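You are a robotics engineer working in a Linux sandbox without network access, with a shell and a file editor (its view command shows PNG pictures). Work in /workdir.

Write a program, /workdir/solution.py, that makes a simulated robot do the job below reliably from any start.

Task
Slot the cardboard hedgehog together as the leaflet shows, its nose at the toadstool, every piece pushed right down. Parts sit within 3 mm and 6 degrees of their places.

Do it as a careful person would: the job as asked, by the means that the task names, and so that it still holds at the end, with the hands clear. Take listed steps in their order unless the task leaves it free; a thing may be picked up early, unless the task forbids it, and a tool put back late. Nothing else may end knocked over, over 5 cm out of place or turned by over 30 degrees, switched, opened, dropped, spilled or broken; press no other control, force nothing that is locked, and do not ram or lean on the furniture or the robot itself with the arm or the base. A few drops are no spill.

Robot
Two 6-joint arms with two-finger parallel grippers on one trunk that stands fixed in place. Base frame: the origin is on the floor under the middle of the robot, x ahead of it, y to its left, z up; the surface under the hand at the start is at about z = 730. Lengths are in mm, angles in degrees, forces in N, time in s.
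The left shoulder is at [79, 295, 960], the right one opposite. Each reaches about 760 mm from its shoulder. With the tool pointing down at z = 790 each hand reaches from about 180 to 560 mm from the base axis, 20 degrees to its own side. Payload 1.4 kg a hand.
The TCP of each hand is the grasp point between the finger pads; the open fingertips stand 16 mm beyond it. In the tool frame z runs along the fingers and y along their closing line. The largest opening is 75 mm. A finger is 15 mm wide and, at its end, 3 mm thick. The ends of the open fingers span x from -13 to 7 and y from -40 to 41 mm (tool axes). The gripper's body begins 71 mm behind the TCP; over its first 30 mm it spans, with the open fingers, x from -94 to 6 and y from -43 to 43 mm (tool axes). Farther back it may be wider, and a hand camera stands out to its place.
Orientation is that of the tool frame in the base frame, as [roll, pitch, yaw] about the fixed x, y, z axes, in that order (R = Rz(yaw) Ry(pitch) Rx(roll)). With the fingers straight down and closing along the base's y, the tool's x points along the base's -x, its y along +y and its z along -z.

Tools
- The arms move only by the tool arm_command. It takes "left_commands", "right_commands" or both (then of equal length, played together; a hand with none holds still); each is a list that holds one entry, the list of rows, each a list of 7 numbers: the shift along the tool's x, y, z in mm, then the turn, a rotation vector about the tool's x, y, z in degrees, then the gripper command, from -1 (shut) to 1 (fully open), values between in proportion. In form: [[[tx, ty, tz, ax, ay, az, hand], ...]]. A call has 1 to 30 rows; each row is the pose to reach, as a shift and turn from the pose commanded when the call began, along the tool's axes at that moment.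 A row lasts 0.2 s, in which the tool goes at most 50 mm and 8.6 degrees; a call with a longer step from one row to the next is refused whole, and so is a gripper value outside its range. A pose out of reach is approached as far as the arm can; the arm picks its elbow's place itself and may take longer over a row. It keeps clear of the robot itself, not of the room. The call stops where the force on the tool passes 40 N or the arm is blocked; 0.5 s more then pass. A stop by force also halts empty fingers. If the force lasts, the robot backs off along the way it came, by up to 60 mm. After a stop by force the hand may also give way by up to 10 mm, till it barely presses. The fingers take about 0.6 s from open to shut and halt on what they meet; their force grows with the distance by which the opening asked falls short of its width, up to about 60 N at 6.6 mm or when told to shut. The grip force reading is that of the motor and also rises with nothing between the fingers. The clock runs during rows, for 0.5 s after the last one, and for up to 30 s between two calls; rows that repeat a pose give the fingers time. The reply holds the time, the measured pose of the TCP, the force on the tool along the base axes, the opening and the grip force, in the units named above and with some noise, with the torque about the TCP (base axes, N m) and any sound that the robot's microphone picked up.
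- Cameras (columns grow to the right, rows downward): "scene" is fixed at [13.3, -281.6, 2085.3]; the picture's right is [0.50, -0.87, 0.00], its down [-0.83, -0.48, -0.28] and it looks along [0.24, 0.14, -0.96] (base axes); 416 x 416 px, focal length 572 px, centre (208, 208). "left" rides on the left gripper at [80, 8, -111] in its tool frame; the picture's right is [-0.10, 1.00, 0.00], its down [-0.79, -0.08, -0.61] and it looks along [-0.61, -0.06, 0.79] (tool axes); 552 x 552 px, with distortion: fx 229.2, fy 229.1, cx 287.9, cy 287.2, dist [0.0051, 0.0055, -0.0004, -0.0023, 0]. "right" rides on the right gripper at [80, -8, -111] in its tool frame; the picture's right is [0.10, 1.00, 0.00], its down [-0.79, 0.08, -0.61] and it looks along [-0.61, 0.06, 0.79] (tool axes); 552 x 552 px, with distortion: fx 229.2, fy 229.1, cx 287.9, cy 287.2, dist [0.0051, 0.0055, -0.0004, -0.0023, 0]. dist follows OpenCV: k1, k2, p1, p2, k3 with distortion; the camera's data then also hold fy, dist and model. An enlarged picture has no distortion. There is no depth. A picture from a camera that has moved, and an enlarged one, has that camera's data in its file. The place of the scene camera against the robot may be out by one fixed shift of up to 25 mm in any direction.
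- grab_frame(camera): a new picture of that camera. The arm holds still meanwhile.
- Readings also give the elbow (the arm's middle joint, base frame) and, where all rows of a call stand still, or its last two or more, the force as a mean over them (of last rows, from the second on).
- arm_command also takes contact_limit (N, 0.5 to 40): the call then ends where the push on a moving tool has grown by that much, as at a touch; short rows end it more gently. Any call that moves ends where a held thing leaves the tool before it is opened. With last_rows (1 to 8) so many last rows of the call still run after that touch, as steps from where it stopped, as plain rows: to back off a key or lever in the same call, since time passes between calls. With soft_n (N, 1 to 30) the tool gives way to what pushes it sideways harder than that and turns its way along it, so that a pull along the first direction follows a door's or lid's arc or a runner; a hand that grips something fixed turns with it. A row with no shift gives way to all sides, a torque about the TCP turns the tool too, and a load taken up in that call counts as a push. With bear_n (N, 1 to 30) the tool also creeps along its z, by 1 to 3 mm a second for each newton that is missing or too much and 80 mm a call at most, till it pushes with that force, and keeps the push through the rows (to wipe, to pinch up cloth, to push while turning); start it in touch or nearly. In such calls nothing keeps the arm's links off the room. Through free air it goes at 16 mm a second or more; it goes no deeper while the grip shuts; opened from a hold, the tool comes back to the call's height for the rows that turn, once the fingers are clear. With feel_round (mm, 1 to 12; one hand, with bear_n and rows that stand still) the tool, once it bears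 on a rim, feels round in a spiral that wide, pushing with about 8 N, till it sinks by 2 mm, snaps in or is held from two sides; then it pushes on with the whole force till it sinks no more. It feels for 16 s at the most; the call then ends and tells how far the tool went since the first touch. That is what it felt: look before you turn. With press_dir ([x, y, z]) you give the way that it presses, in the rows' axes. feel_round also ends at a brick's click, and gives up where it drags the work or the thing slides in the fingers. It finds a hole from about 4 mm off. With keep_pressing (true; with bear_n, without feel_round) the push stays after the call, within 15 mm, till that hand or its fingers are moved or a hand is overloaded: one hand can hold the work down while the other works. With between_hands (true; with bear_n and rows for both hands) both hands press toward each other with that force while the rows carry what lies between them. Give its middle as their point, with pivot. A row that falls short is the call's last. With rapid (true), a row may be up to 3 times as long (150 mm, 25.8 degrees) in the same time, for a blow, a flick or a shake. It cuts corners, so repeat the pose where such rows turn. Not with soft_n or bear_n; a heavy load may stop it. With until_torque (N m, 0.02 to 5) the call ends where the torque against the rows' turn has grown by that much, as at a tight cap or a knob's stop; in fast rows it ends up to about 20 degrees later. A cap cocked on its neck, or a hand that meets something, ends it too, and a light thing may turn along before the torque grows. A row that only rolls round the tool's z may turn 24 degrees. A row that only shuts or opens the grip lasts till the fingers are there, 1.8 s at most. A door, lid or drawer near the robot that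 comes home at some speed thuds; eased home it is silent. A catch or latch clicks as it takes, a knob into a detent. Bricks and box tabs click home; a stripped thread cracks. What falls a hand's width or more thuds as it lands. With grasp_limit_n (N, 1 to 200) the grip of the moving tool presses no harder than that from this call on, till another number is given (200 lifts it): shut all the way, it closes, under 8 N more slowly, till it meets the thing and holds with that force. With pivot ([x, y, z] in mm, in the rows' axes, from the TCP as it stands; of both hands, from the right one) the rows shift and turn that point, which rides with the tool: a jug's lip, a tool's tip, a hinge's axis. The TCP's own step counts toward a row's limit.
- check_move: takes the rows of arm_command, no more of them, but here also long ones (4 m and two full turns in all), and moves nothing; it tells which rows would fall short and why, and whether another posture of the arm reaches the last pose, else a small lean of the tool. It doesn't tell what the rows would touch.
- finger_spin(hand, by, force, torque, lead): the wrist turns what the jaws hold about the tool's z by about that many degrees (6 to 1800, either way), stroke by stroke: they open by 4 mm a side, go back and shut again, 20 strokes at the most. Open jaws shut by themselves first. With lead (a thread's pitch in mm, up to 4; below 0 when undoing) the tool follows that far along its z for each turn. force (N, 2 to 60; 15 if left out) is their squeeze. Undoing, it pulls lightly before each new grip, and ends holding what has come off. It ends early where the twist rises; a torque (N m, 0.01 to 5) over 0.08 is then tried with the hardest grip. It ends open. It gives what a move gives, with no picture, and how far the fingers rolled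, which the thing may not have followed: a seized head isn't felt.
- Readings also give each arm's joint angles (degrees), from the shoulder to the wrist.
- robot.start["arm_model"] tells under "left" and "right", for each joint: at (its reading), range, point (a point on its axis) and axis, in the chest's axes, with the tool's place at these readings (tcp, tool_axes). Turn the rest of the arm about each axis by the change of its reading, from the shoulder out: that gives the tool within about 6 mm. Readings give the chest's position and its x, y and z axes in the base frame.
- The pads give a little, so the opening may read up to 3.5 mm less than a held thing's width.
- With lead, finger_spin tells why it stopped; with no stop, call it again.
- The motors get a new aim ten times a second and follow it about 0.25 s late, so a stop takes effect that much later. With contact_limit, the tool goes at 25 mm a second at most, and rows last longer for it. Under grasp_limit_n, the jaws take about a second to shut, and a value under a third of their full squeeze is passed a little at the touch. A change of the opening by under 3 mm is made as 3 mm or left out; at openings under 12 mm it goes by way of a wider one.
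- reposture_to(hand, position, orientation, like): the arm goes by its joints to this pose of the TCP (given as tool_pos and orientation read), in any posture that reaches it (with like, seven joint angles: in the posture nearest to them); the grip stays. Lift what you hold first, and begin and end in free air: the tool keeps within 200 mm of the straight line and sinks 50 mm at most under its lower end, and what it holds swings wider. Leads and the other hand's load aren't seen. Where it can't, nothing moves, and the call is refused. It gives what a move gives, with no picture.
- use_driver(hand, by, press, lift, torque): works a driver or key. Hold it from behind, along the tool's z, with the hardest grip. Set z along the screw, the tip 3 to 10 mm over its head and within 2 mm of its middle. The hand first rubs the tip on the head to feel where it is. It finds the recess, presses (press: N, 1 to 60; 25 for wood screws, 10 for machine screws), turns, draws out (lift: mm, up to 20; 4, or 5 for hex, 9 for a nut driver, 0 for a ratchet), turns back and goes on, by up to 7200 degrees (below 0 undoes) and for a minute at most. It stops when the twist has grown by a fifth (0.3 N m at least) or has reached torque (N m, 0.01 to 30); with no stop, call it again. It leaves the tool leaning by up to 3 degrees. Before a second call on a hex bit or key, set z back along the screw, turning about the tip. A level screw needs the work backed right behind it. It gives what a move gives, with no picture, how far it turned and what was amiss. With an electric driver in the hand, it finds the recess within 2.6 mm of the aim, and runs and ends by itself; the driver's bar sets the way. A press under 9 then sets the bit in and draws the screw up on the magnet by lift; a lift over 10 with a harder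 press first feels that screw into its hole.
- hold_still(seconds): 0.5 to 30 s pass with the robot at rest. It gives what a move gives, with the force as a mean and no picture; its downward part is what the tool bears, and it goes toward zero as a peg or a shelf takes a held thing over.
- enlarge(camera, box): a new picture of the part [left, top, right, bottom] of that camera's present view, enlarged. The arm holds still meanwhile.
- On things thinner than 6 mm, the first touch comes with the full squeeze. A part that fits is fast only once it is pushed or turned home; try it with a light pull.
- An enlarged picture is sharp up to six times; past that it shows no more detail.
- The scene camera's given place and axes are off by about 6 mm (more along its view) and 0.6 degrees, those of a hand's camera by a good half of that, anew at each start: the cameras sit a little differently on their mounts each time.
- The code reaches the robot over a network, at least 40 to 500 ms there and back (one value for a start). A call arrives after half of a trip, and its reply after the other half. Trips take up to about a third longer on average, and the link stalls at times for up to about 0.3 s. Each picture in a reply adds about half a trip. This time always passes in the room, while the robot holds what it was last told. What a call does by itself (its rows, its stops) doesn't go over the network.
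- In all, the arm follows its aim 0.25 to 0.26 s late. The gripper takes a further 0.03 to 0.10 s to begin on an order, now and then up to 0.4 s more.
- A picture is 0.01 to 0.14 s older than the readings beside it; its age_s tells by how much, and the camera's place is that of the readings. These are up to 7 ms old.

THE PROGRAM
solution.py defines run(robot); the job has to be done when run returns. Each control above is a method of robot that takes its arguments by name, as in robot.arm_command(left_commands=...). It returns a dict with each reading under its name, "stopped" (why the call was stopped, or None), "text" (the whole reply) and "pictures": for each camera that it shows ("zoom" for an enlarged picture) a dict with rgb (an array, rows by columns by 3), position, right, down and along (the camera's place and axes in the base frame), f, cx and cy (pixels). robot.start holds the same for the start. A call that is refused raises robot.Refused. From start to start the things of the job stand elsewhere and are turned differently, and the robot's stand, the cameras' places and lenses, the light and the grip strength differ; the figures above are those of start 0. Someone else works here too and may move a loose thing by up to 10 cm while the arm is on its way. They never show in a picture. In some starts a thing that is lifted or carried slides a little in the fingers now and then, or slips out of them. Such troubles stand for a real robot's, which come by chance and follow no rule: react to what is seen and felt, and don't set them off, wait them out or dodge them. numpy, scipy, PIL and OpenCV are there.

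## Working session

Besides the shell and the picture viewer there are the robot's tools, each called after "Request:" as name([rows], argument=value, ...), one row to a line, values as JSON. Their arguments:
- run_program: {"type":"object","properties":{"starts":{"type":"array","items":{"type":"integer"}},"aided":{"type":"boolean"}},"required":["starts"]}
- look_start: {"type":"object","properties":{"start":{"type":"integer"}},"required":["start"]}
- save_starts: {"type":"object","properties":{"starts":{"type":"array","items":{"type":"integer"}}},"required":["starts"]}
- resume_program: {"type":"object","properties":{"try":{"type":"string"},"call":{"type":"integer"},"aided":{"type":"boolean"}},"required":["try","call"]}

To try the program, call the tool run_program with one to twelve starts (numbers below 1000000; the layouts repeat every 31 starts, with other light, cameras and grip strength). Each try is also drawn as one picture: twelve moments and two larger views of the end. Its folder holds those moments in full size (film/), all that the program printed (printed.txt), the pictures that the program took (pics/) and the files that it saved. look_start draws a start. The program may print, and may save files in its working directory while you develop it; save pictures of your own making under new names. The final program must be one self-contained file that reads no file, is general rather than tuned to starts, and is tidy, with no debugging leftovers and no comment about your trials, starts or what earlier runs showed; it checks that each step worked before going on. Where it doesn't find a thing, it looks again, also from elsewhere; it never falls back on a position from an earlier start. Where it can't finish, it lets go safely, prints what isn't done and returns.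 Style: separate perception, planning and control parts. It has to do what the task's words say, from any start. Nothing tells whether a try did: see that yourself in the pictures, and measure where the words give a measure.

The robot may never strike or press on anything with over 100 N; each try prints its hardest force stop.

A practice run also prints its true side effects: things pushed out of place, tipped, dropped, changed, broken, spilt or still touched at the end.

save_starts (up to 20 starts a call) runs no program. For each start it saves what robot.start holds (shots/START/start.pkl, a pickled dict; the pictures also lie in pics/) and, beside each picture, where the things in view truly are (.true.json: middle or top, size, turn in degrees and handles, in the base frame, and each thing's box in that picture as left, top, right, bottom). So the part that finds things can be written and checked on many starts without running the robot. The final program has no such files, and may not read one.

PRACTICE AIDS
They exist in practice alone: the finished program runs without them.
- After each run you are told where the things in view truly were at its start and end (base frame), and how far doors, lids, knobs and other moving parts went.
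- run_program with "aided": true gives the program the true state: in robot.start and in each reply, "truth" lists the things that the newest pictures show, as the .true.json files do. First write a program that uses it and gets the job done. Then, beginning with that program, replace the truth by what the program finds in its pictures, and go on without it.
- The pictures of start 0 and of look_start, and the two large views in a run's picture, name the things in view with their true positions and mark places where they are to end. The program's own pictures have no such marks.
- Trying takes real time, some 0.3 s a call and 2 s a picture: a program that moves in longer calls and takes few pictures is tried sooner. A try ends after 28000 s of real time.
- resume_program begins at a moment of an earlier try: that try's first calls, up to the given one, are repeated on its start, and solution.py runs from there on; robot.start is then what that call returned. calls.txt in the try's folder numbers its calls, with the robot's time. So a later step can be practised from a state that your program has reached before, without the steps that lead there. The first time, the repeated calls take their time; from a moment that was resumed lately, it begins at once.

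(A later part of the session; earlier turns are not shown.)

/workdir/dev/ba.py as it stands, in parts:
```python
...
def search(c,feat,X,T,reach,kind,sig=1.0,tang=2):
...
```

Request:
run_program(starts=[820080,141391,739943,112910,567786,597009,422250,48733,882677,270781,852776,7135])

```text
start 820080: the program ran to its end; ended at 997 s after 631 calls; force stops 0; side effects: none; picture: runs/056_start820080/film.png
truly, at the start (base frame, mm): leg arch middle [450.0, 260.0, 778.0], turned -90.0 degrees; leg arch middle [450.0, -360.0, 778.0], turned -90.0 degrees; hedgehog flank middle [300.0, -43.0, 773.0], turned -90.0 degrees; hedgehog flank middle [245.0, -43.0, 773.0], turned -90.0 degrees; yellow spiny rib middle [450.0, 170.0, 777.0], turned -90.0 degrees; orange spiny rib middle [450.0, 125.0, 781.0], turned -90.0 degrees; red spiny rib middle [285.0, 215.0, 785.0], turned -90.0 degrees; brown spiny rib middle [285.0, 125.0, 788.0], turned -90.0 degrees; brown spiny rib middle [285.0, -315.0, 788.0], turned -90.0 degrees; red spiny rib middle [285.0, -225.0, 785.0], turned -90.0 degrees; orange spiny rib middle [450.0, -270.0, 781.0], turned -90.0 degrees; yellow spiny rib middle [285.0, -270.0, 777.0], turned -90.0 degrees; ear piece middle [450.0, 215.0, 775.0], turned -90.0 degrees; nose piece middle [450.0, -225.0, 767.0], turned -90.0 degrees; card apple middle [285.0, -360.0, 783.0], turned 0.0 degrees; card toadstool middle [285.0, 260.0, 776.0], turned 0.0 degrees
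truly, at the end (base frame, mm): leg arch middle [425.0, -3.0, 785.0], turned -90.0 degrees; leg arch middle [425.0, -119.0, 785.0], turned -90.0 degrees; hedgehog flank middle [436.0, -43.0, 813.0], turned -90.0 degrees; hedgehog flank middle [414.0, -43.0, 813.0], turned -90.0 degrees; yellow spiny rib middle [425.0, 8.0, 832.0], turned -90.0 degrees; orange spiny rib middle [425.0, -15.0, 836.0], turned -90.0 degrees; red spiny rib middle [425.0, -38.0, 840.0], turned -90.0 degrees; brown spiny rib middle [425.0, -61.0, 844.0], turned -90.0 degrees; brown spiny rib middle [425.0, -84.0, 844.0], turned -90.0 degrees; red spiny rib middle [424.0, -107.0, 840.0], turned -90.0 degrees; orange spiny rib middle [424.0, -130.0, 836.0], turned -90.0 degrees; yellow spiny rib middle [424.0, -153.0, 832.0], turned -90.0 degrees; ear piece middle [425.0, 31.0, 833.0], turned -90.0 degrees; nose piece middle [425.0, 75.0, 814.0], turned -90.0 degrees; card apple middle [425.0, -73.0, 885.0], turned 90.0 degrees; card toadstool middle [379.0, 62.0, 783.0], turned -90.0 degrees
The hedgehog is complete.

start 141391: the program ran to its end; ended at 1080 s after 612 calls; force stops 0; side effects: none; picture: runs/056_start141391/film.png
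truly, at the start (base frame, mm): leg arch middle [450.0, 210.0, 778.0], turned -90.0 degrees; leg arch middle [450.0, -410.0, 778.0], turned -90.0 degrees; hedgehog flank middle [300.0, -93.0, 773.0], turned -90.0 degrees; hedgehog flank middle [245.0, -93.0, 773.0], turned -90.0 degrees; yellow spiny rib middle [450.0, 120.0, 777.0], turned -90.0 degrees; orange spiny rib middle [450.0, 75.0, 781.0], turned -90.0 degrees; red spiny rib middle [285.0, 165.0, 785.0], turned -90.0 degrees; brown spiny rib middle [285.0, 75.0, 788.0], turned -90.0 degrees; brown spiny rib middle [285.0, -365.0, 788.0], turned -90.0 degrees; red spiny rib middle [285.0, -275.0, 785.0], turned -90.0 degrees; orange spiny rib middle [450.0, -320.0, 781.0], turned -90.0 degrees; yellow spiny rib middle [285.0, -320.0, 777.0], turned -90.0 degrees; ear piece middle [450.0, 165.0, 775.0], turned -90.0 degrees; nose piece middle [450.0, -275.0, 767.0], turned -90.0 degrees; card apple middle [285.0, -410.0, 783.0], turned 0.0 degrees; card toadstool middle [285.0, 210.0, 776.0], turned 0.0 degrees
truly, at the end (base frame, mm): leg arch middle [425.0, -54.0, 785.0], turned -90.0 degrees; leg arch middle [425.0, -169.0, 785.0], turned -90.0 degrees; hedgehog flank middle [436.0, -93.0, 813.0], turned -90.0 degrees; hedgehog flank middle [414.0, -93.0, 813.0], turned -90.0 degrees; yellow spiny rib middle [425.0, -43.0, 832.0], turned -90.0 degrees; orange spiny rib middle [425.0, -65.0, 836.0], turned -90.0 degrees; red spiny rib middle [424.0, -157.0, 840.0], turned -90.0 degrees; brown spiny rib middle [425.0, -111.0, 844.0], turned -90.0 degrees; brown spiny rib middle [425.0, -134.0, 844.0], turned -90.0 degrees; red spiny rib middle [425.0, -89.0, 840.0], turned -90.0 degrees; orange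 spiny rib middle [424.0, -180.0, 836.0], turned -90.0 degrees; yellow spiny rib middle [424.0, -204.0, 832.0], turned -90.0 degrees; ear piece middle [426.0, -19.0, 833.0], turned -90.0 degrees; nose piece middle [426.0, 24.0, 814.0], turned -91.0 degrees; card apple middle [424.0, -123.0, 885.0], turned -90.0 degrees; card toadstool middle [378.0, 12.0, 783.0], turned -90.0 degrees
The hedgehog is complete.

start 739943: the program ran to its end; ended at 1056 s after 625 calls; force stops 0; side effects: none; picture: runs/056_start739943/film.png
truly, at the start (base frame, mm): leg arch middle [450.0, 260.0, 778.0], turned -90.0 degrees; leg arch middle [450.0, -360.0, 778.0], turned -90.0 degrees; hedgehog flank middle [300.0, -43.0, 773.0], turned -90.0 degrees; hedgehog flank middle [245.0, -43.0, 773.0], turned -90.0 degrees; yellow spiny rib middle [450.0, 170.0, 777.0], turned -90.0 degrees; orange spiny rib middle [450.0, 125.0, 781.0], turned -90.0 degrees; red spiny rib middle [285.0, 215.0, 785.0], turned -90.0 degrees; brown spiny rib middle [285.0, 125.0, 788.0], turned -90.0 degrees; brown spiny rib middle [285.0, -315.0, 788.0], turned -90.0 degrees; red spiny rib middle [285.0, -225.0, 785.0], turned -90.0 degrees; orange spiny rib middle [450.0, -270.0, 781.0], turned -90.0 degrees; yellow spiny rib middle [285.0, -270.0, 777.0], turned -90.0 degrees; ear piece middle [450.0, 215.0, 775.0], turned -90.0 degrees; nose piece middle [450.0, -225.0, 767.0], turned -90.0 degrees; card apple middle [285.0, -360.0, 783.0], turned 0.0 degrees; card toadstool middle [285.0, 260.0, 776.0], turned 0.0 degrees
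truly, at the end (base frame, mm): leg arch middle [424.0, -4.0, 785.0], turned -90.0 degrees; leg arch middle [424.0, -119.0, 785.0], turned -90.0 degrees; hedgehog flank middle [413.0, -43.0, 813.0], turned -90.0 degrees; hedgehog flank middle [435.0, -43.0, 813.0], turned -90.0 degrees; yellow spiny rib middle [424.0, 8.0, 832.0], turned -90.0 degrees; orange spiny rib middle [424.0, -15.0, 836.0], turned -90.0 degrees; red spiny rib middle [424.0, -38.0, 840.0], turned -90.0 degrees; brown spiny rib middle [424.0, -61.0, 844.0], turned -90.0 degrees; brown spiny rib middle [424.0, -84.0, 844.0], turned -90.0 degrees; red spiny rib middle [424.0, -107.0, 840.0], turned -90.0 degrees; orange spiny rib middle [424.0, -130.0, 836.0], turned -90.0 degrees; yellow spiny rib middle [424.0, -153.0, 832.0], turned -90.0 degrees; ear piece middle [424.0, 31.0, 833.0], turned -90.0 degrees; nose piece middle [424.0, 74.0, 814.0], turned -90.0 degrees; card apple middle [424.0, -73.0, 885.0], turned 90.0 degrees; card toadstool middle [378.0, 62.0, 783.0], turned -90.0 degrees
The hedgehog is complete.

start 112910: the program ran to its end; ended at 801 s after 585 calls; force stops 0; side effects: none; picture: runs/056_start112910/film.png
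truly, at the start (base frame, mm): leg arch middle [500.0, 310.0, 778.0], turned -90.0 degrees; leg arch middle [500.0, -310.0, 778.0], turned -90.0 degrees; hedgehog flank middle [350.0, 7.0, 773.0], turned -90.0 degrees; hedgehog flank middle [295.0, 7.0, 773.0], turned -90.0 degrees; yellow spiny rib middle [500.0, 220.0, 777.0], turned -90.0 degrees; orange spiny rib middle [500.0, 175.0, 781.0], turned -90.0 degrees; red spiny rib middle [335.0, 265.0, 785.0], turned -90.0 degrees; brown spiny rib middle [335.0, 175.0, 788.0], turned -90.0 degrees; brown spiny rib middle [335.0, -265.0, 788.0], turned -90.0 degrees; red spiny rib middle [335.0, -175.0, 785.0], turned -90.0 degrees; orange spiny rib middle [500.0, -220.0, 781.0], turned -90.0 degrees; yellow spiny rib middle [335.0, -220.0, 777.0], turned -90.0 degrees; ear piece middle [500.0, 265.0, 775.0], turned -90.0 degrees; nose piece middle [500.0, -175.0, 767.0], turned -90.0 degrees; card apple middle [335.0, -310.0, 783.0], turned 0.0 degrees; card toadstool middle [335.0, 310.0, 776.0], turned 0.0 degrees
truly, at the end (base frame, mm): leg arch middle [475.0, 47.0, 785.0], turned -90.0 degrees; leg arch middle [475.0, -68.0, 785.0], turned -90.0 degrees; hedgehog flank middle [464.0, 8.0, 813.0], turned -90.0 degrees; hedgehog flank middle [486.0, 8.0, 813.0], turned -90.0 degrees; yellow spiny rib middle [475.0, 58.0, 832.0], turned -90.0 degrees; orange spiny rib middle [475.0, 35.0, 836.0], turned -90.0 degrees; red spiny rib middle [475.0, 12.0, 840.0], turned -90.0 degrees; brown spiny rib middle [475.0, -11.0, 844.0], turned -90.0 degrees; brown spiny rib middle [475.0, -34.0, 844.0], turned -90.0 degrees; red spiny rib middle [475.0, -57.0, 840.0], turned -90.0 degrees; orange spiny rib middle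 [475.0, -80.0, 836.0], turned -90.0 degrees; yellow spiny rib middle [475.0, -103.0, 832.0], turned -90.0 degrees; ear piece middle [475.0, 81.0, 833.0], turned -90.0 degrees; nose piece middle [474.0, 125.0, 814.0], turned -90.0 degrees; card apple middle [475.0, -22.0, 885.0], turned 90.0 degrees; card toadstool middle [428.0, 112.0, 783.0], turned -90.0 degrees
The hedgehog is complete.

start 567786: the program ran to its end; ended at 829 s after 589 calls; force stops 0; side effects: none; picture: runs/056_start567786/film.png
truly, at the start (base frame, mm): leg arch middle [500.0, 310.0, 778.0], turned -90.0 degrees; leg arch middle [500.0, -310.0, 778.0], turned -90.0 degrees; hedgehog flank middle [350.0, 7.0, 773.0], turned -90.0 degrees; hedgehog flank middle [295.0, 7.0, 773.0], turned -90.0 degrees; yellow spiny rib middle [500.0, 220.0, 777.0], turned -90.0 degrees; orange spiny rib middle [500.0, 175.0, 781.0], turned -90.0 degrees; red spiny rib middle [335.0, 265.0, 785.0], turned -90.0 degrees; brown spiny rib middle [335.0, 175.0, 788.0], turned -90.0 degrees; brown spiny rib middle [335.0, -265.0, 788.0], turned -90.0 degrees; red spiny rib middle [335.0, -175.0, 785.0], turned -90.0 degrees; orange spiny rib middle [500.0, -220.0, 781.0], turned -90.0 degrees; yellow spiny rib middle [335.0, -220.0, 777.0], turned -90.0 degrees; ear piece middle [500.0, 265.0, 775.0], turned -90.0 degrees; nose piece middle [500.0, -175.0, 767.0], turned -90.0 degrees; card apple middle [335.0, -310.0, 783.0], turned 0.0 degrees; card toadstool middle [335.0, 310.0, 776.0], turned 0.0 degrees
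truly, at the end (base frame, mm): leg arch middle [474.0, 46.0, 785.0], turned -90.0 degrees; leg arch middle [475.0, -69.0, 785.0], turned -90.0 degrees; hedgehog flank middle [463.0, 7.0, 813.0], turned -89.0 degrees; hedgehog flank middle [485.0, 7.0, 813.0], turned -89.0 degrees; yellow spiny rib middle [473.0, 58.0, 832.0], turned -90.0 degrees; orange spiny rib middle [474.0, 35.0, 836.0], turned -89.0 degrees; red spiny rib middle [474.0, 12.0, 840.0], turned -89.0 degrees; brown spiny rib middle [474.0, -11.0, 844.0], turned -90.0 degrees; brown spiny rib middle [474.0, -34.0, 844.0], turned -90.0 degrees; red spiny rib middle [475.0, -57.0, 840.0], turned -90.0 degrees; orange spiny rib middle [475.0, -80.0, 836.0], turned -90.0 degrees; yellow spiny rib middle [475.0, -103.0, 832.0], turned -90.0 degrees; ear piece middle [473.0, 81.0, 833.0], turned -90.0 degrees; nose piece middle [473.0, 124.0, 814.0], turned -90.0 degrees; card apple middle [474.0, -22.0, 885.0], turned 90.0 degrees; card toadstool middle [427.0, 112.0, 783.0], turned -90.0 degrees
The hedgehog is complete.

start 597009: the program ran to its end; ended at 979 s after 565 calls; force stops 0; side effects: none; picture: runs/056_start597009/film.png
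truly, at the start (base frame, mm): leg arch middle [500.0, 160.0, 778.0], turned -90.0 degrees; leg arch middle [500.0, -460.0, 778.0], turned -90.0 degrees; hedgehog flank middle [350.0, -143.0, 773.0], turned -90.0 degrees; hedgehog flank middle [295.0, -143.0, 773.0], turned -90.0 degrees; yellow spiny rib middle [500.0, 70.0, 777.0], turned -90.0 degrees; orange spiny rib middle [500.0, 25.0, 781.0], turned -90.0 degrees; red spiny rib middle [335.0, 115.0, 785.0], turned -90.0 degrees; brown spiny rib middle [335.0, 25.0, 788.0], turned -90.0 degrees; brown spiny rib middle [335.0, -415.0, 788.0], turned -90.0 degrees; red spiny rib middle [335.0, -325.0, 785.0], turned -90.0 degrees; orange spiny rib middle [500.0, -370.0, 781.0], turned -90.0 degrees; yellow spiny rib middle [335.0, -370.0, 777.0], turned -90.0 degrees; ear piece middle [500.0, 115.0, 775.0], turned -90.0 degrees; nose piece middle [500.0, -325.0, 767.0], turned -90.0 degrees; card apple middle [335.0, -460.0, 783.0], turned 0.0 degrees; card toadstool middle [335.0, 160.0, 776.0], turned 0.0 degrees
truly, at the end (base frame, mm): leg arch middle [474.0, -103.0, 785.0], turned -90.0 degrees; leg arch middle [474.0, -219.0, 785.0], turned -90.0 degrees; hedgehog flank middle [463.0, -142.0, 813.0], turned -90.0 degrees; hedgehog flank middle [485.0, -142.0, 813.0], turned -90.0 degrees; yellow spiny rib middle [475.0, -92.0, 832.0], turned -90.0 degrees; orange spiny rib middle [475.0, -115.0, 836.0], turned -90.0 degrees; red spiny rib middle [474.0, -138.0, 840.0], turned -90.0 degrees; brown spiny rib middle [474.0, -161.0, 844.0], turned -90.0 degrees; brown spiny rib middle [474.0, -184.0, 844.0], turned -90.0 degrees; red spiny rib middle [474.0, -207.0, 840.0], turned -90.0 degrees;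 orange spiny rib middle [474.0, -230.0, 836.0], turned -90.0 degrees; yellow spiny rib middle [474.0, -253.0, 832.0], turned -90.0 degrees; ear piece middle [475.0, -69.0, 833.0], turned -90.0 degrees; nose piece middle [475.0, -25.0, 814.0], turned -91.0 degrees; card apple middle [474.0, -172.0, 885.0], turned -90.0 degrees; card toadstool middle [428.0, -37.0, 783.0], turned -90.0 degrees
The hedgehog is complete.

start 422250: the program ran to its end; ended at 1051 s after 608 calls; force stops 0; side effects: none; picture: runs/056_start422250/film.png
truly, at the start (base frame, mm): leg arch middle [450.0, 360.0, 778.0], turned -90.0 degrees; leg arch middle [450.0, -260.0, 778.0], turned -90.0 degrees; hedgehog flank middle [300.0, 57.0, 773.0], turned -90.0 degrees; hedgehog flank middle [245.0, 57.0, 773.0], turned -90.0 degrees; yellow spiny rib middle [450.0, 270.0, 777.0], turned -90.0 degrees; orange spiny rib middle [450.0, 225.0, 781.0], turned -90.0 degrees; red spiny rib middle [285.0, 315.0, 785.0], turned -90.0 degrees; brown spiny rib middle [285.0, 225.0, 788.0], turned -90.0 degrees; brown spiny rib middle [285.0, -215.0, 788.0], turned -90.0 degrees; red spiny rib middle [285.0, -125.0, 785.0], turned -90.0 degrees; orange spiny rib middle [450.0, -170.0, 781.0], turned -90.0 degrees; yellow spiny rib middle [285.0, -170.0, 777.0], turned -90.0 degrees; ear piece middle [450.0, 315.0, 775.0], turned -90.0 degrees; nose piece middle [450.0, -125.0, 767.0], turned -90.0 degrees; card apple middle [285.0, -260.0, 783.0], turned 0.0 degrees; card toadstool middle [285.0, 360.0, 776.0], turned 0.0 degrees
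truly, at the end (base frame, mm): leg arch middle [425.0, 96.0, 785.0], turned -90.0 degrees; leg arch middle [424.0, -19.0, 785.0], turned -90.0 degrees; hedgehog flank middle [414.0, 57.0, 813.0], turned -90.0 degrees; hedgehog flank middle [436.0, 57.0, 813.0], turned -90.0 degrees; yellow spiny rib middle [425.0, 108.0, 832.0], turned -90.0 degrees; orange spiny rib middle [425.0, 85.0, 836.0], turned -90.0 degrees; red spiny rib middle [424.0, 62.0, 840.0], turned -90.0 degrees; brown spiny rib middle [425.0, 39.0, 844.0], turned -90.0 degrees; brown spiny rib middle [425.0, 16.0, 844.0], turned -90.0 degrees; red spiny rib middle [424.0, -7.0, 840.0], turned -90.0 degrees; orange spiny rib middle [424.0, -30.0, 836.0], turned -90.0 degrees; yellow spiny rib middle [424.0, -53.0, 832.0], turned -90.0 degrees; ear piece middle [425.0, 131.0, 833.0], turned -90.0 degrees; nose piece middle [425.0, 174.0, 814.0], turned -90.0 degrees; card apple middle [425.0, 27.0, 885.0], turned 90.0 degrees; card toadstool middle [378.0, 162.0, 783.0], turned 90.0 degrees
The hedgehog is complete.

start 48733: the program ran to its end; ended at 1009 s after 594 calls; force stops 0; side effects: none; picture: runs/056_start48733/film.png
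truly, at the start (base frame, mm): leg arch middle [500.0, 260.0, 778.0], turned -90.0 degrees; leg arch middle [500.0, -360.0, 778.0], turned -90.0 degrees; hedgehog flank middle [350.0, -43.0, 773.0], turned -90.0 degrees; hedgehog flank middle [295.0, -43.0, 773.0], turned -90.0 degrees; yellow spiny rib middle [500.0, 170.0, 777.0], turned -90.0 degrees; orange spiny rib middle [500.0, 125.0, 781.0], turned -90.0 degrees; red spiny rib middle [335.0, 215.0, 785.0], turned -90.0 degrees; brown spiny rib middle [335.0, 125.0, 788.0], turned -90.0 degrees; brown spiny rib middle [335.0, -315.0, 788.0], turned -90.0 degrees; red spiny rib middle [335.0, -225.0, 785.0], turned -90.0 degrees; orange spiny rib middle [500.0, -270.0, 781.0], turned -90.0 degrees; yellow spiny rib middle [335.0, -270.0, 777.0], turned -90.0 degrees; ear piece middle [500.0, 215.0, 775.0], turned -90.0 degrees; nose piece middle [500.0, -225.0, 767.0], turned -90.0 degrees; card apple middle [335.0, -360.0, 783.0], turned 0.0 degrees; card toadstool middle [335.0, 260.0, 776.0], turned 0.0 degrees
truly, at the end (base frame, mm): leg arch middle [474.0, -3.0, 785.0], turned -90.0 degrees; leg arch middle [474.0, -119.0, 785.0], turned -90.0 degrees; hedgehog flank middle [485.0, -42.0, 813.0], turned -90.0 degrees; hedgehog flank middle [463.0, -43.0, 813.0], turned -90.0 degrees; yellow spiny rib middle [474.0, 8.0, 832.0], turned -89.0 degrees; orange spiny rib middle [474.0, -15.0, 836.0], turned -90.0 degrees; red spiny rib middle [474.0, -38.0, 840.0], turned -90.0 degrees; brown spiny rib middle [474.0, -61.0, 844.0], turned -90.0 degrees; brown spiny rib middle [474.0, -84.0, 844.0], turned -90.0 degrees; red spiny rib middle [474.0, -107.0, 840.0], turned -90.0 degrees; orange spiny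 rib middle [474.0, -130.0, 836.0], turned -90.0 degrees; yellow spiny rib middle [474.0, -153.0, 832.0], turned -90.0 degrees; ear piece middle [474.0, 31.0, 833.0], turned -90.0 degrees; nose piece middle [474.0, 74.0, 814.0], turned -90.0 degrees; card apple middle [474.0, -72.0, 885.0], turned 91.0 degrees; card toadstool middle [427.0, 62.0, 783.0], turned -90.0 degrees
The hedgehog is complete.

start 882677: the program ran to its end; ended at 899 s after 588 calls; force stops 0; side effects: none; picture: runs/056_start882677/film.png
truly, at the start (base frame, mm): leg arch middle [550.0, 210.0, 778.0], turned -90.0 degrees; leg arch middle [550.0, -410.0, 778.0], turned -90.0 degrees; hedgehog flank middle [400.0, -93.0, 773.0], turned -90.0 degrees; hedgehog flank middle [345.0, -93.0, 773.0], turned -90.0 degrees; yellow spiny rib middle [550.0, 120.0, 777.0], turned -90.0 degrees; orange spiny rib middle [550.0, 75.0, 781.0], turned -90.0 degrees; red spiny rib middle [385.0, 165.0, 785.0], turned -90.0 degrees; brown spiny rib middle [385.0, 75.0, 788.0], turned -90.0 degrees; brown spiny rib middle [385.0, -365.0, 788.0], turned -90.0 degrees; red spiny rib middle [385.0, -275.0, 785.0], turned -90.0 degrees; orange spiny rib middle [550.0, -320.0, 781.0], turned -90.0 degrees; yellow spiny rib middle [385.0, -320.0, 777.0], turned -90.0 degrees; ear piece middle [550.0, 165.0, 775.0], turned -90.0 degrees; nose piece middle [550.0, -275.0, 767.0], turned -90.0 degrees; card apple middle [385.0, -410.0, 783.0], turned 0.0 degrees; card toadstool middle [385.0, 210.0, 776.0], turned 0.0 degrees
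truly, at the end (base frame, mm): leg arch middle [525.0, -54.0, 785.0], turned -90.0 degrees; leg arch middle [524.0, -169.0, 785.0], turned -90.0 degrees; hedgehog flank middle [514.0, -93.0, 813.0], turned -90.0 degrees; hedgehog flank middle [536.0, -93.0, 813.0], turned -90.0 degrees; yellow spiny rib middle [525.0, -42.0, 832.0], turned -90.0 degrees; orange spiny rib middle [525.0, -65.0, 836.0], turned -90.0 degrees; red spiny rib middle [524.0, -157.0, 840.0], turned -90.0 degrees; brown spiny rib middle [525.0, -111.0, 844.0], turned -90.0 degrees; brown spiny rib middle [525.0, -134.0, 844.0], turned -90.0 degrees; red spiny rib middle [524.0, -89.0, 840.0], turned -90.0 degrees; orange spiny rib middle [524.0, -180.0, 836.0], turned -90.0 degrees; yellow spiny rib middle [524.0, -203.0, 832.0], turned -90.0 degrees; ear piece middle [525.0, -19.0, 833.0], turned -90.0 degrees; nose piece middle [525.0, 24.0, 814.0], turned -90.0 degrees; card apple middle [524.0, -123.0, 885.0], turned 90.0 degrees; card toadstool middle [478.0, 12.0, 783.0], turned -90.0 degrees
The hedgehog is complete.

start 270781: the program ran to its end; ended at 1011 s after 561 calls; force stops 0; side effects: none; picture: runs/056_start270781/film.png
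truly, at the start (base frame, mm): leg arch middle [500.0, 260.0, 778.0], turned -90.0 degrees; leg arch middle [500.0, -360.0, 778.0], turned -90.0 degrees; hedgehog flank middle [350.0, -43.0, 773.0], turned -90.0 degrees; hedgehog flank middle [295.0, -43.0, 773.0], turned -90.0 degrees; yellow spiny rib middle [500.0, 170.0, 777.0], turned -90.0 degrees; orange spiny rib middle [500.0, 125.0, 781.0], turned -90.0 degrees; red spiny rib middle [335.0, 215.0, 785.0], turned -90.0 degrees; brown spiny rib middle [335.0, 125.0, 788.0], turned -90.0 degrees; brown spiny rib middle [335.0, -315.0, 788.0], turned -90.0 degrees; red spiny rib middle [335.0, -225.0, 785.0], turned -90.0 degrees; orange spiny rib middle [500.0, -270.0, 781.0], turned -90.0 degrees; yellow spiny rib middle [335.0, -270.0, 777.0], turned -90.0 degrees; ear piece middle [500.0, 215.0, 775.0], turned -90.0 degrees; nose piece middle [500.0, -225.0, 767.0], turned -90.0 degrees; card apple middle [335.0, -360.0, 783.0], turned 0.0 degrees; card toadstool middle [335.0, 260.0, 776.0], turned 0.0 degrees
truly, at the end (base frame, mm): leg arch middle [474.0, -4.0, 785.0], turned -90.0 degrees; leg arch middle [475.0, -119.0, 785.0], turned -90.0 degrees; hedgehog flank middle [485.0, -42.0, 813.0], turned -90.0 degrees; hedgehog flank middle [463.0, -43.0, 813.0], turned -90.0 degrees; yellow spiny rib middle [474.0, 8.0, 832.0], turned -89.0 degrees; orange spiny rib middle [474.0, -15.0, 836.0], turned -90.0 degrees; red spiny rib middle [474.0, -38.0, 840.0], turned -90.0 degrees; brown spiny rib middle [475.0, -61.0, 844.0], turned -90.0 degrees; brown spiny rib middle [475.0, -84.0, 844.0], turned -90.0 degrees; red spiny rib middle [474.0, -107.0, 840.0], turned -90.0 degrees; orange spiny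 rib middle [474.0, -130.0, 836.0], turned -91.0 degrees; yellow spiny rib middle [474.0, -153.0, 832.0], turned -90.0 degrees; ear piece middle [474.0, 31.0, 833.0], turned -90.0 degrees; nose piece middle [475.0, 74.0, 814.0], turned -90.0 degrees; card apple middle [474.0, -73.0, 885.0], turned 90.0 degrees; card toadstool middle [428.0, 62.0, 783.0], turned -90.0 degrees
The hedgehog is complete.

start 852776: the program ran to its end; ended at 1151 s after 647 calls; force stops 0; side effects: none; picture: runs/056_start852776/film.png
truly, at the start (base frame, mm): leg arch middle [450.0, 260.0, 778.0], turned -90.0 degrees; leg arch middle [450.0, -360.0, 778.0], turned -90.0 degrees; hedgehog flank middle [300.0, -43.0, 773.0], turned -90.0 degrees; hedgehog flank middle [245.0, -43.0, 773.0], turned -90.0 degrees; yellow spiny rib middle [450.0, 170.0, 777.0], turned -90.0 degrees; orange spiny rib middle [450.0, 125.0, 781.0], turned -90.0 degrees; red spiny rib middle [285.0, 215.0, 785.0], turned -90.0 degrees; brown spiny rib middle [285.0, 125.0, 788.0], turned -90.0 degrees; brown spiny rib middle [285.0, -315.0, 788.0], turned -90.0 degrees; red spiny rib middle [285.0, -225.0, 785.0], turned -90.0 degrees; orange spiny rib middle [450.0, -270.0, 781.0], turned -90.0 degrees; yellow spiny rib middle [285.0, -270.0, 777.0], turned -90.0 degrees; ear piece middle [450.0, 215.0, 775.0], turned -90.0 degrees; nose piece middle [450.0, -225.0, 767.0], turned -90.0 degrees; card apple middle [285.0, -360.0, 783.0], turned 0.0 degrees; card toadstool middle [285.0, 260.0, 776.0], turned 0.0 degrees
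truly, at the end (base frame, mm): leg arch middle [424.0, -3.0, 785.0], turned -90.0 degrees; leg arch middle [424.0, -118.0, 785.0], turned -90.0 degrees; hedgehog flank middle [435.0, -42.0, 813.0], turned -90.0 degrees; hedgehog flank middle [413.0, -42.0, 813.0], turned -90.0 degrees; yellow spiny rib middle [424.0, 8.0, 832.0], turned -90.0 degrees; orange spiny rib middle [424.0, -15.0, 836.0], turned -90.0 degrees; red spiny rib middle [424.0, -38.0, 840.0], turned -90.0 degrees; brown spiny rib middle [424.0, -84.0, 844.0], turned -90.0 degrees; brown spiny rib middle [424.0, -61.0, 844.0], turned -90.0 degrees; red spiny rib middle [424.0, -107.0, 840.0], turned -90.0 degrees; orange spiny rib middle [424.0, -130.0, 836.0], turned -90.0 degrees; yellow spiny rib middle [424.0, -153.0, 832.0], turned -90.0 degrees; ear piece middle [424.0, 31.0, 833.0], turned -89.0 degrees; nose piece middle [423.0, 75.0, 814.0], turned -89.0 degrees; card apple middle [423.0, -73.0, 885.0], turned 90.0 degrees; card toadstool middle [378.0, 63.0, 783.0], turned -90.0 degrees
The hedgehog is complete.

start 7135: the program ran to its end; ended at 909 s after 587 calls; force stops 0; side effects: none; picture: runs/056_start7135/film.png
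truly, at the start (base frame, mm): leg arch middle [500.0, 260.0, 778.0], turned -90.0 degrees; leg arch middle [500.0, -360.0, 778.0], turned -90.0 degrees; hedgehog flank middle [350.0, -43.0, 773.0], turned -90.0 degrees; hedgehog flank middle [295.0, -43.0, 773.0], turned -90.0 degrees; yellow spiny rib middle [500.0, 170.0, 777.0], turned -90.0 degrees; orange spiny rib middle [500.0, 125.0, 781.0], turned -90.0 degrees; red spiny rib middle [335.0, 215.0, 785.0], turned -90.0 degrees; brown spiny rib middle [335.0, 125.0, 788.0], turned -90.0 degrees; brown spiny rib middle [335.0, -315.0, 788.0], turned -90.0 degrees; red spiny rib middle [335.0, -225.0, 785.0], turned -90.0 degrees; orange spiny rib middle [500.0, -270.0, 781.0], turned -90.0 degrees; yellow spiny rib middle [335.0, -270.0, 777.0], turned -90.0 degrees; ear piece middle [500.0, 215.0, 775.0], turned -90.0 degrees; nose piece middle [500.0, -225.0, 767.0], turned -90.0 degrees; card apple middle [335.0, -360.0, 783.0], turned 0.0 degrees; card toadstool middle [335.0, 260.0, 776.0], turned 0.0 degrees
truly, at the end (base frame, mm): leg arch middle [474.0, -4.0, 785.0], turned -90.0 degrees; leg arch middle [474.0, -119.0, 785.0], turned -90.0 degrees; hedgehog flank middle [485.0, -43.0, 813.0], turned -90.0 degrees; hedgehog flank middle [463.0, -43.0, 813.0], turned -90.0 degrees; yellow spiny rib middle [474.0, 8.0, 832.0], turned -90.0 degrees; orange spiny rib middle [474.0, -15.0, 836.0], turned -90.0 degrees; red spiny rib middle [474.0, -38.0, 840.0], turned -90.0 degrees; brown spiny rib middle [474.0, -61.0, 844.0], turned -90.0 degrees; brown spiny rib middle [474.0, -84.0, 844.0], turned -90.0 degrees; red spiny rib middle [474.0, -107.0, 840.0], turned -90.0 degrees; orange spiny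 rib middle [474.0, -130.0, 836.0], turned -90.0 degrees; yellow spiny rib middle [474.0, -153.0, 832.0], turned -90.0 degrees; ear piece middle [474.0, 31.0, 833.0], turned -90.0 degrees; nose piece middle [474.0, 74.0, 814.0], turned -90.0 degrees; card apple middle [474.0, -72.0, 885.0], turned 90.0 degrees; card toadstool middle [428.0, 62.0, 783.0], turned -90.0 degrees
The hedgehog is complete.
```

```bash
cd /workdir; cp cand.py final_v4.py; cat dev/an.py | head -50; python3 dev/an.py 056 | tail -40; for d in runs/056_*; do echo $d: $(cat $d/printed.txt | tr '\n' ' '); done
```

```text
import glob,re,sys
import numpy as np
np.set_printoptions(suppress=True,linewidth=170)
V='-v' in sys.argv
sits=[];took=[]
for f in sorted(sum([glob.glob(f'/workdir/runs/{a}*/log.txt') for a in sys.argv[1:] if a[0]!='-'],[])):
    L=[l for l in open(f).read().split('\n') if not l.startswith('     J')]; tag=f.split('/')[-2][9:]; cur=''; out=[]
    for i,l in enumerate(L):
        if l.startswith('====='): cur=' '.join(l.split('[')[0].split()[1:-1])
        m=re.match(r'measure ([a-z ]+) \[([^\]]*)\] \[([^\]]*)\] (.*)',l)
        if m:
            d=np.array(m[2].split(),float); s=np.array(m[3].split(),float)
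            if L[i+1].startswith('SITS'):
                sits.append(np.r_[np.abs(d),s])
                if np.abs(d).max()>1.8 or s.max()<0.5: out.append(f'sits {cur} {d} {s}')
            elif len(s)==1:
                if np.abs(d[:3]).max()>3 or s[0]<0.45 or abs(d[1])>1.5: out.append(f'take {cur} {d} {s}')
            elif np.abs(d).max()>3.5 or s[0]<0.4 or s[1]<0.3: out.append(f'grip {cur} {d} {s}')
        m=re.match(r'took \[([^\]]*)\] (\S+)',l)
        if m:
            d=np.array(m[1].split(),float); took.append(np.abs(d))
            if abs(d[1])>1.5 or np.abs(d).max()>3: out.append(f'took {cur} {d}')
        if re.match('RETRY|REPOST|MISHAP|STOPPED',l): out.append(f'{l[:90]} ({cur})')
    n=sum('UNSOUND' in l for l in L); dt=sum('DETOUR' in l for l in L)
    print(tag,f'unsound {n} detours {dt}:','; '.join(dict.fromkeys(out))[:600 if not V else 5000])
print('sits',len(sits),np.max(sits,0).round(1),np.min(sits,0)[6:].round(2)); print('took',np.percentile(took,[50,99,100],axis=0).round(1).tolist())
runs/056_start112910: The hedgehog is complete.
runs/056_start141391: The hedgehog is complete.
runs/056_start270781: The hedgehog is complete.
runs/056_start422250: The hedgehog is complete.
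runs/056_start48733: The hedgehog is complete.
runs/056_start567786: The hedgehog is complete.
runs/056_start597009: The hedgehog is complete.
runs/056_start7135: The hedgehog is complete.
runs/056_start739943: The hedgehog is complete.
runs/056_start820080: The hedgehog is complete.
runs/056_start852776: The hedgehog is complete.
runs/056_start882677: The hedgehog is complete.Traceback (most recent call last):
  File "/workdir/dev/an.py", line 26, in <module>
    print('sits',len(sits),np.max(sits,0).round(1),np.min(sits,0)[6:].round(2)); print('took',np.percentile(took,[50,99,100],axis=0).round(1).tolist())
                           ~~~~~~^^^^^^^^
    return _wrapreduction(a, np.maximum, 'max', axis, None, out,
                          keepdims=keepdims, initial=initial, where=where)
    return ufunc.reduce(obj, axis, dtype, out, **passkwargs)
           ~~~~~~~~~~~~^^^^^^^^^^^^^^^^^^^^^^^^^^^^^^^^^^^^^
ValueError: zero-size array to reduction operation maximum which has no identity
```

View /workdir/runs/056_start852776/film.png

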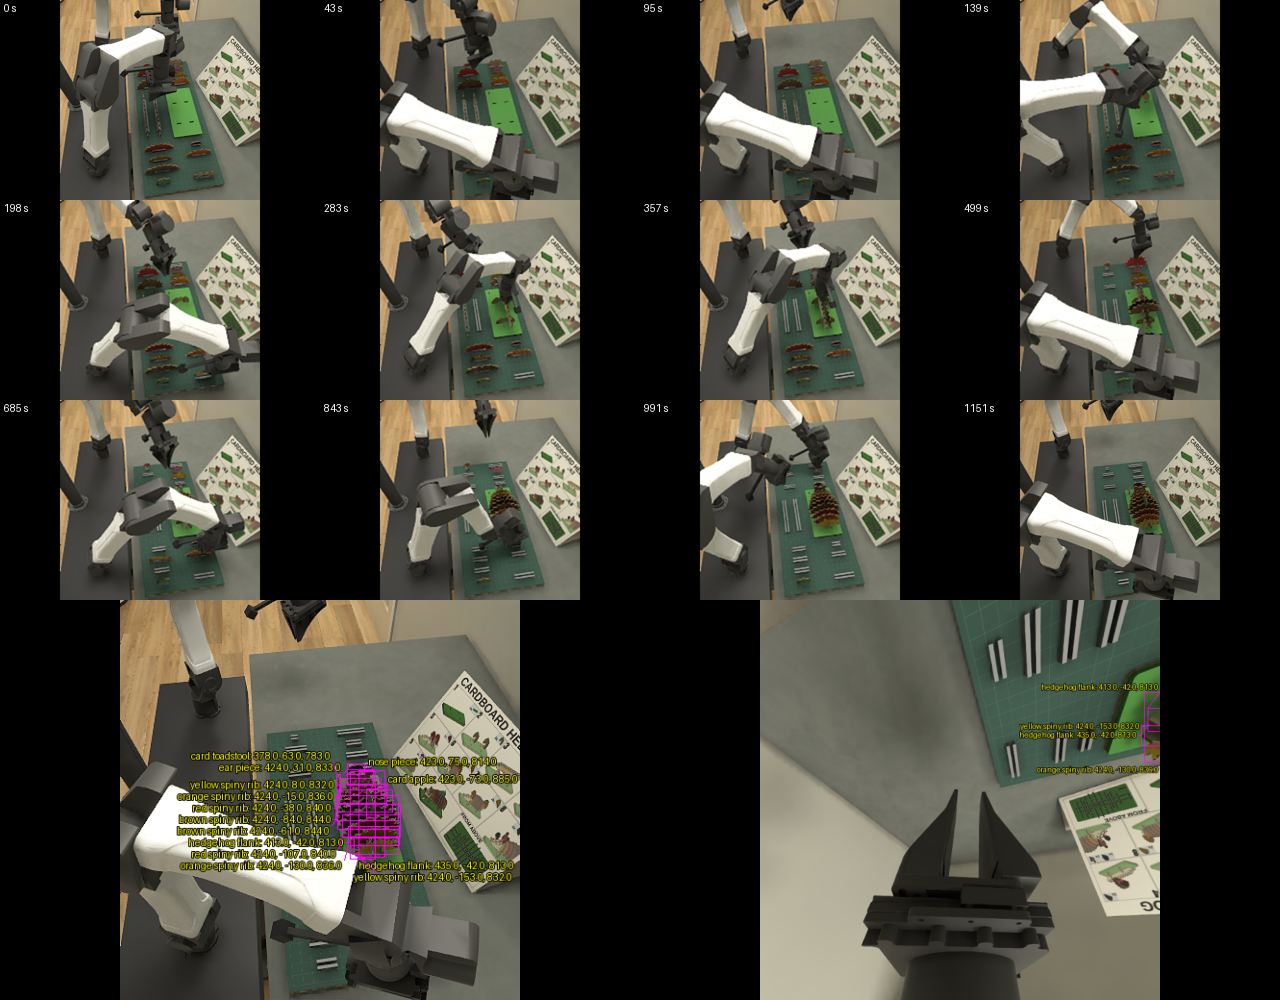

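```bash
cd /workdir; ls runs/056_start852776; head -5 runs/056_start852776/calls.txt | cut -c1-300; grep -il "thud\|slip\|left the\|leaves" runs/056_*/calls.txt; python3 - <<'E'
import random,glob,re
used={int(re.search(r'start(\d+)',d)[1]) for d in glob.glob('/workdir/runs/*_start*')}
r=random.SystemRandom(); out=[712276,806987]
while len(out)<24:
    n=r.randrange(1000,1000000)
    if n not in used and n not in out: out.append(n)
print(out[:12],out[12:],[n in used for n in out[:2]])
E
```

```text
calls.txt
film
film.png
pics
printed.txt
solution.py
1 2.8 s arm_command
2 7.8 s arm_command
3 13.1 s arm_command
4 13.5 s grab_frame
5 14.6 s grab_frame
[712276, 806987, 632621, 247804, 835751, 292820, 110167, 76863, 708215, 814887, 233778, 673884] [928037, 883700, 869132, 738092, 860947, 844271, 825584, 571893, 619231, 122612, 458972, 13090] [False, False]
```

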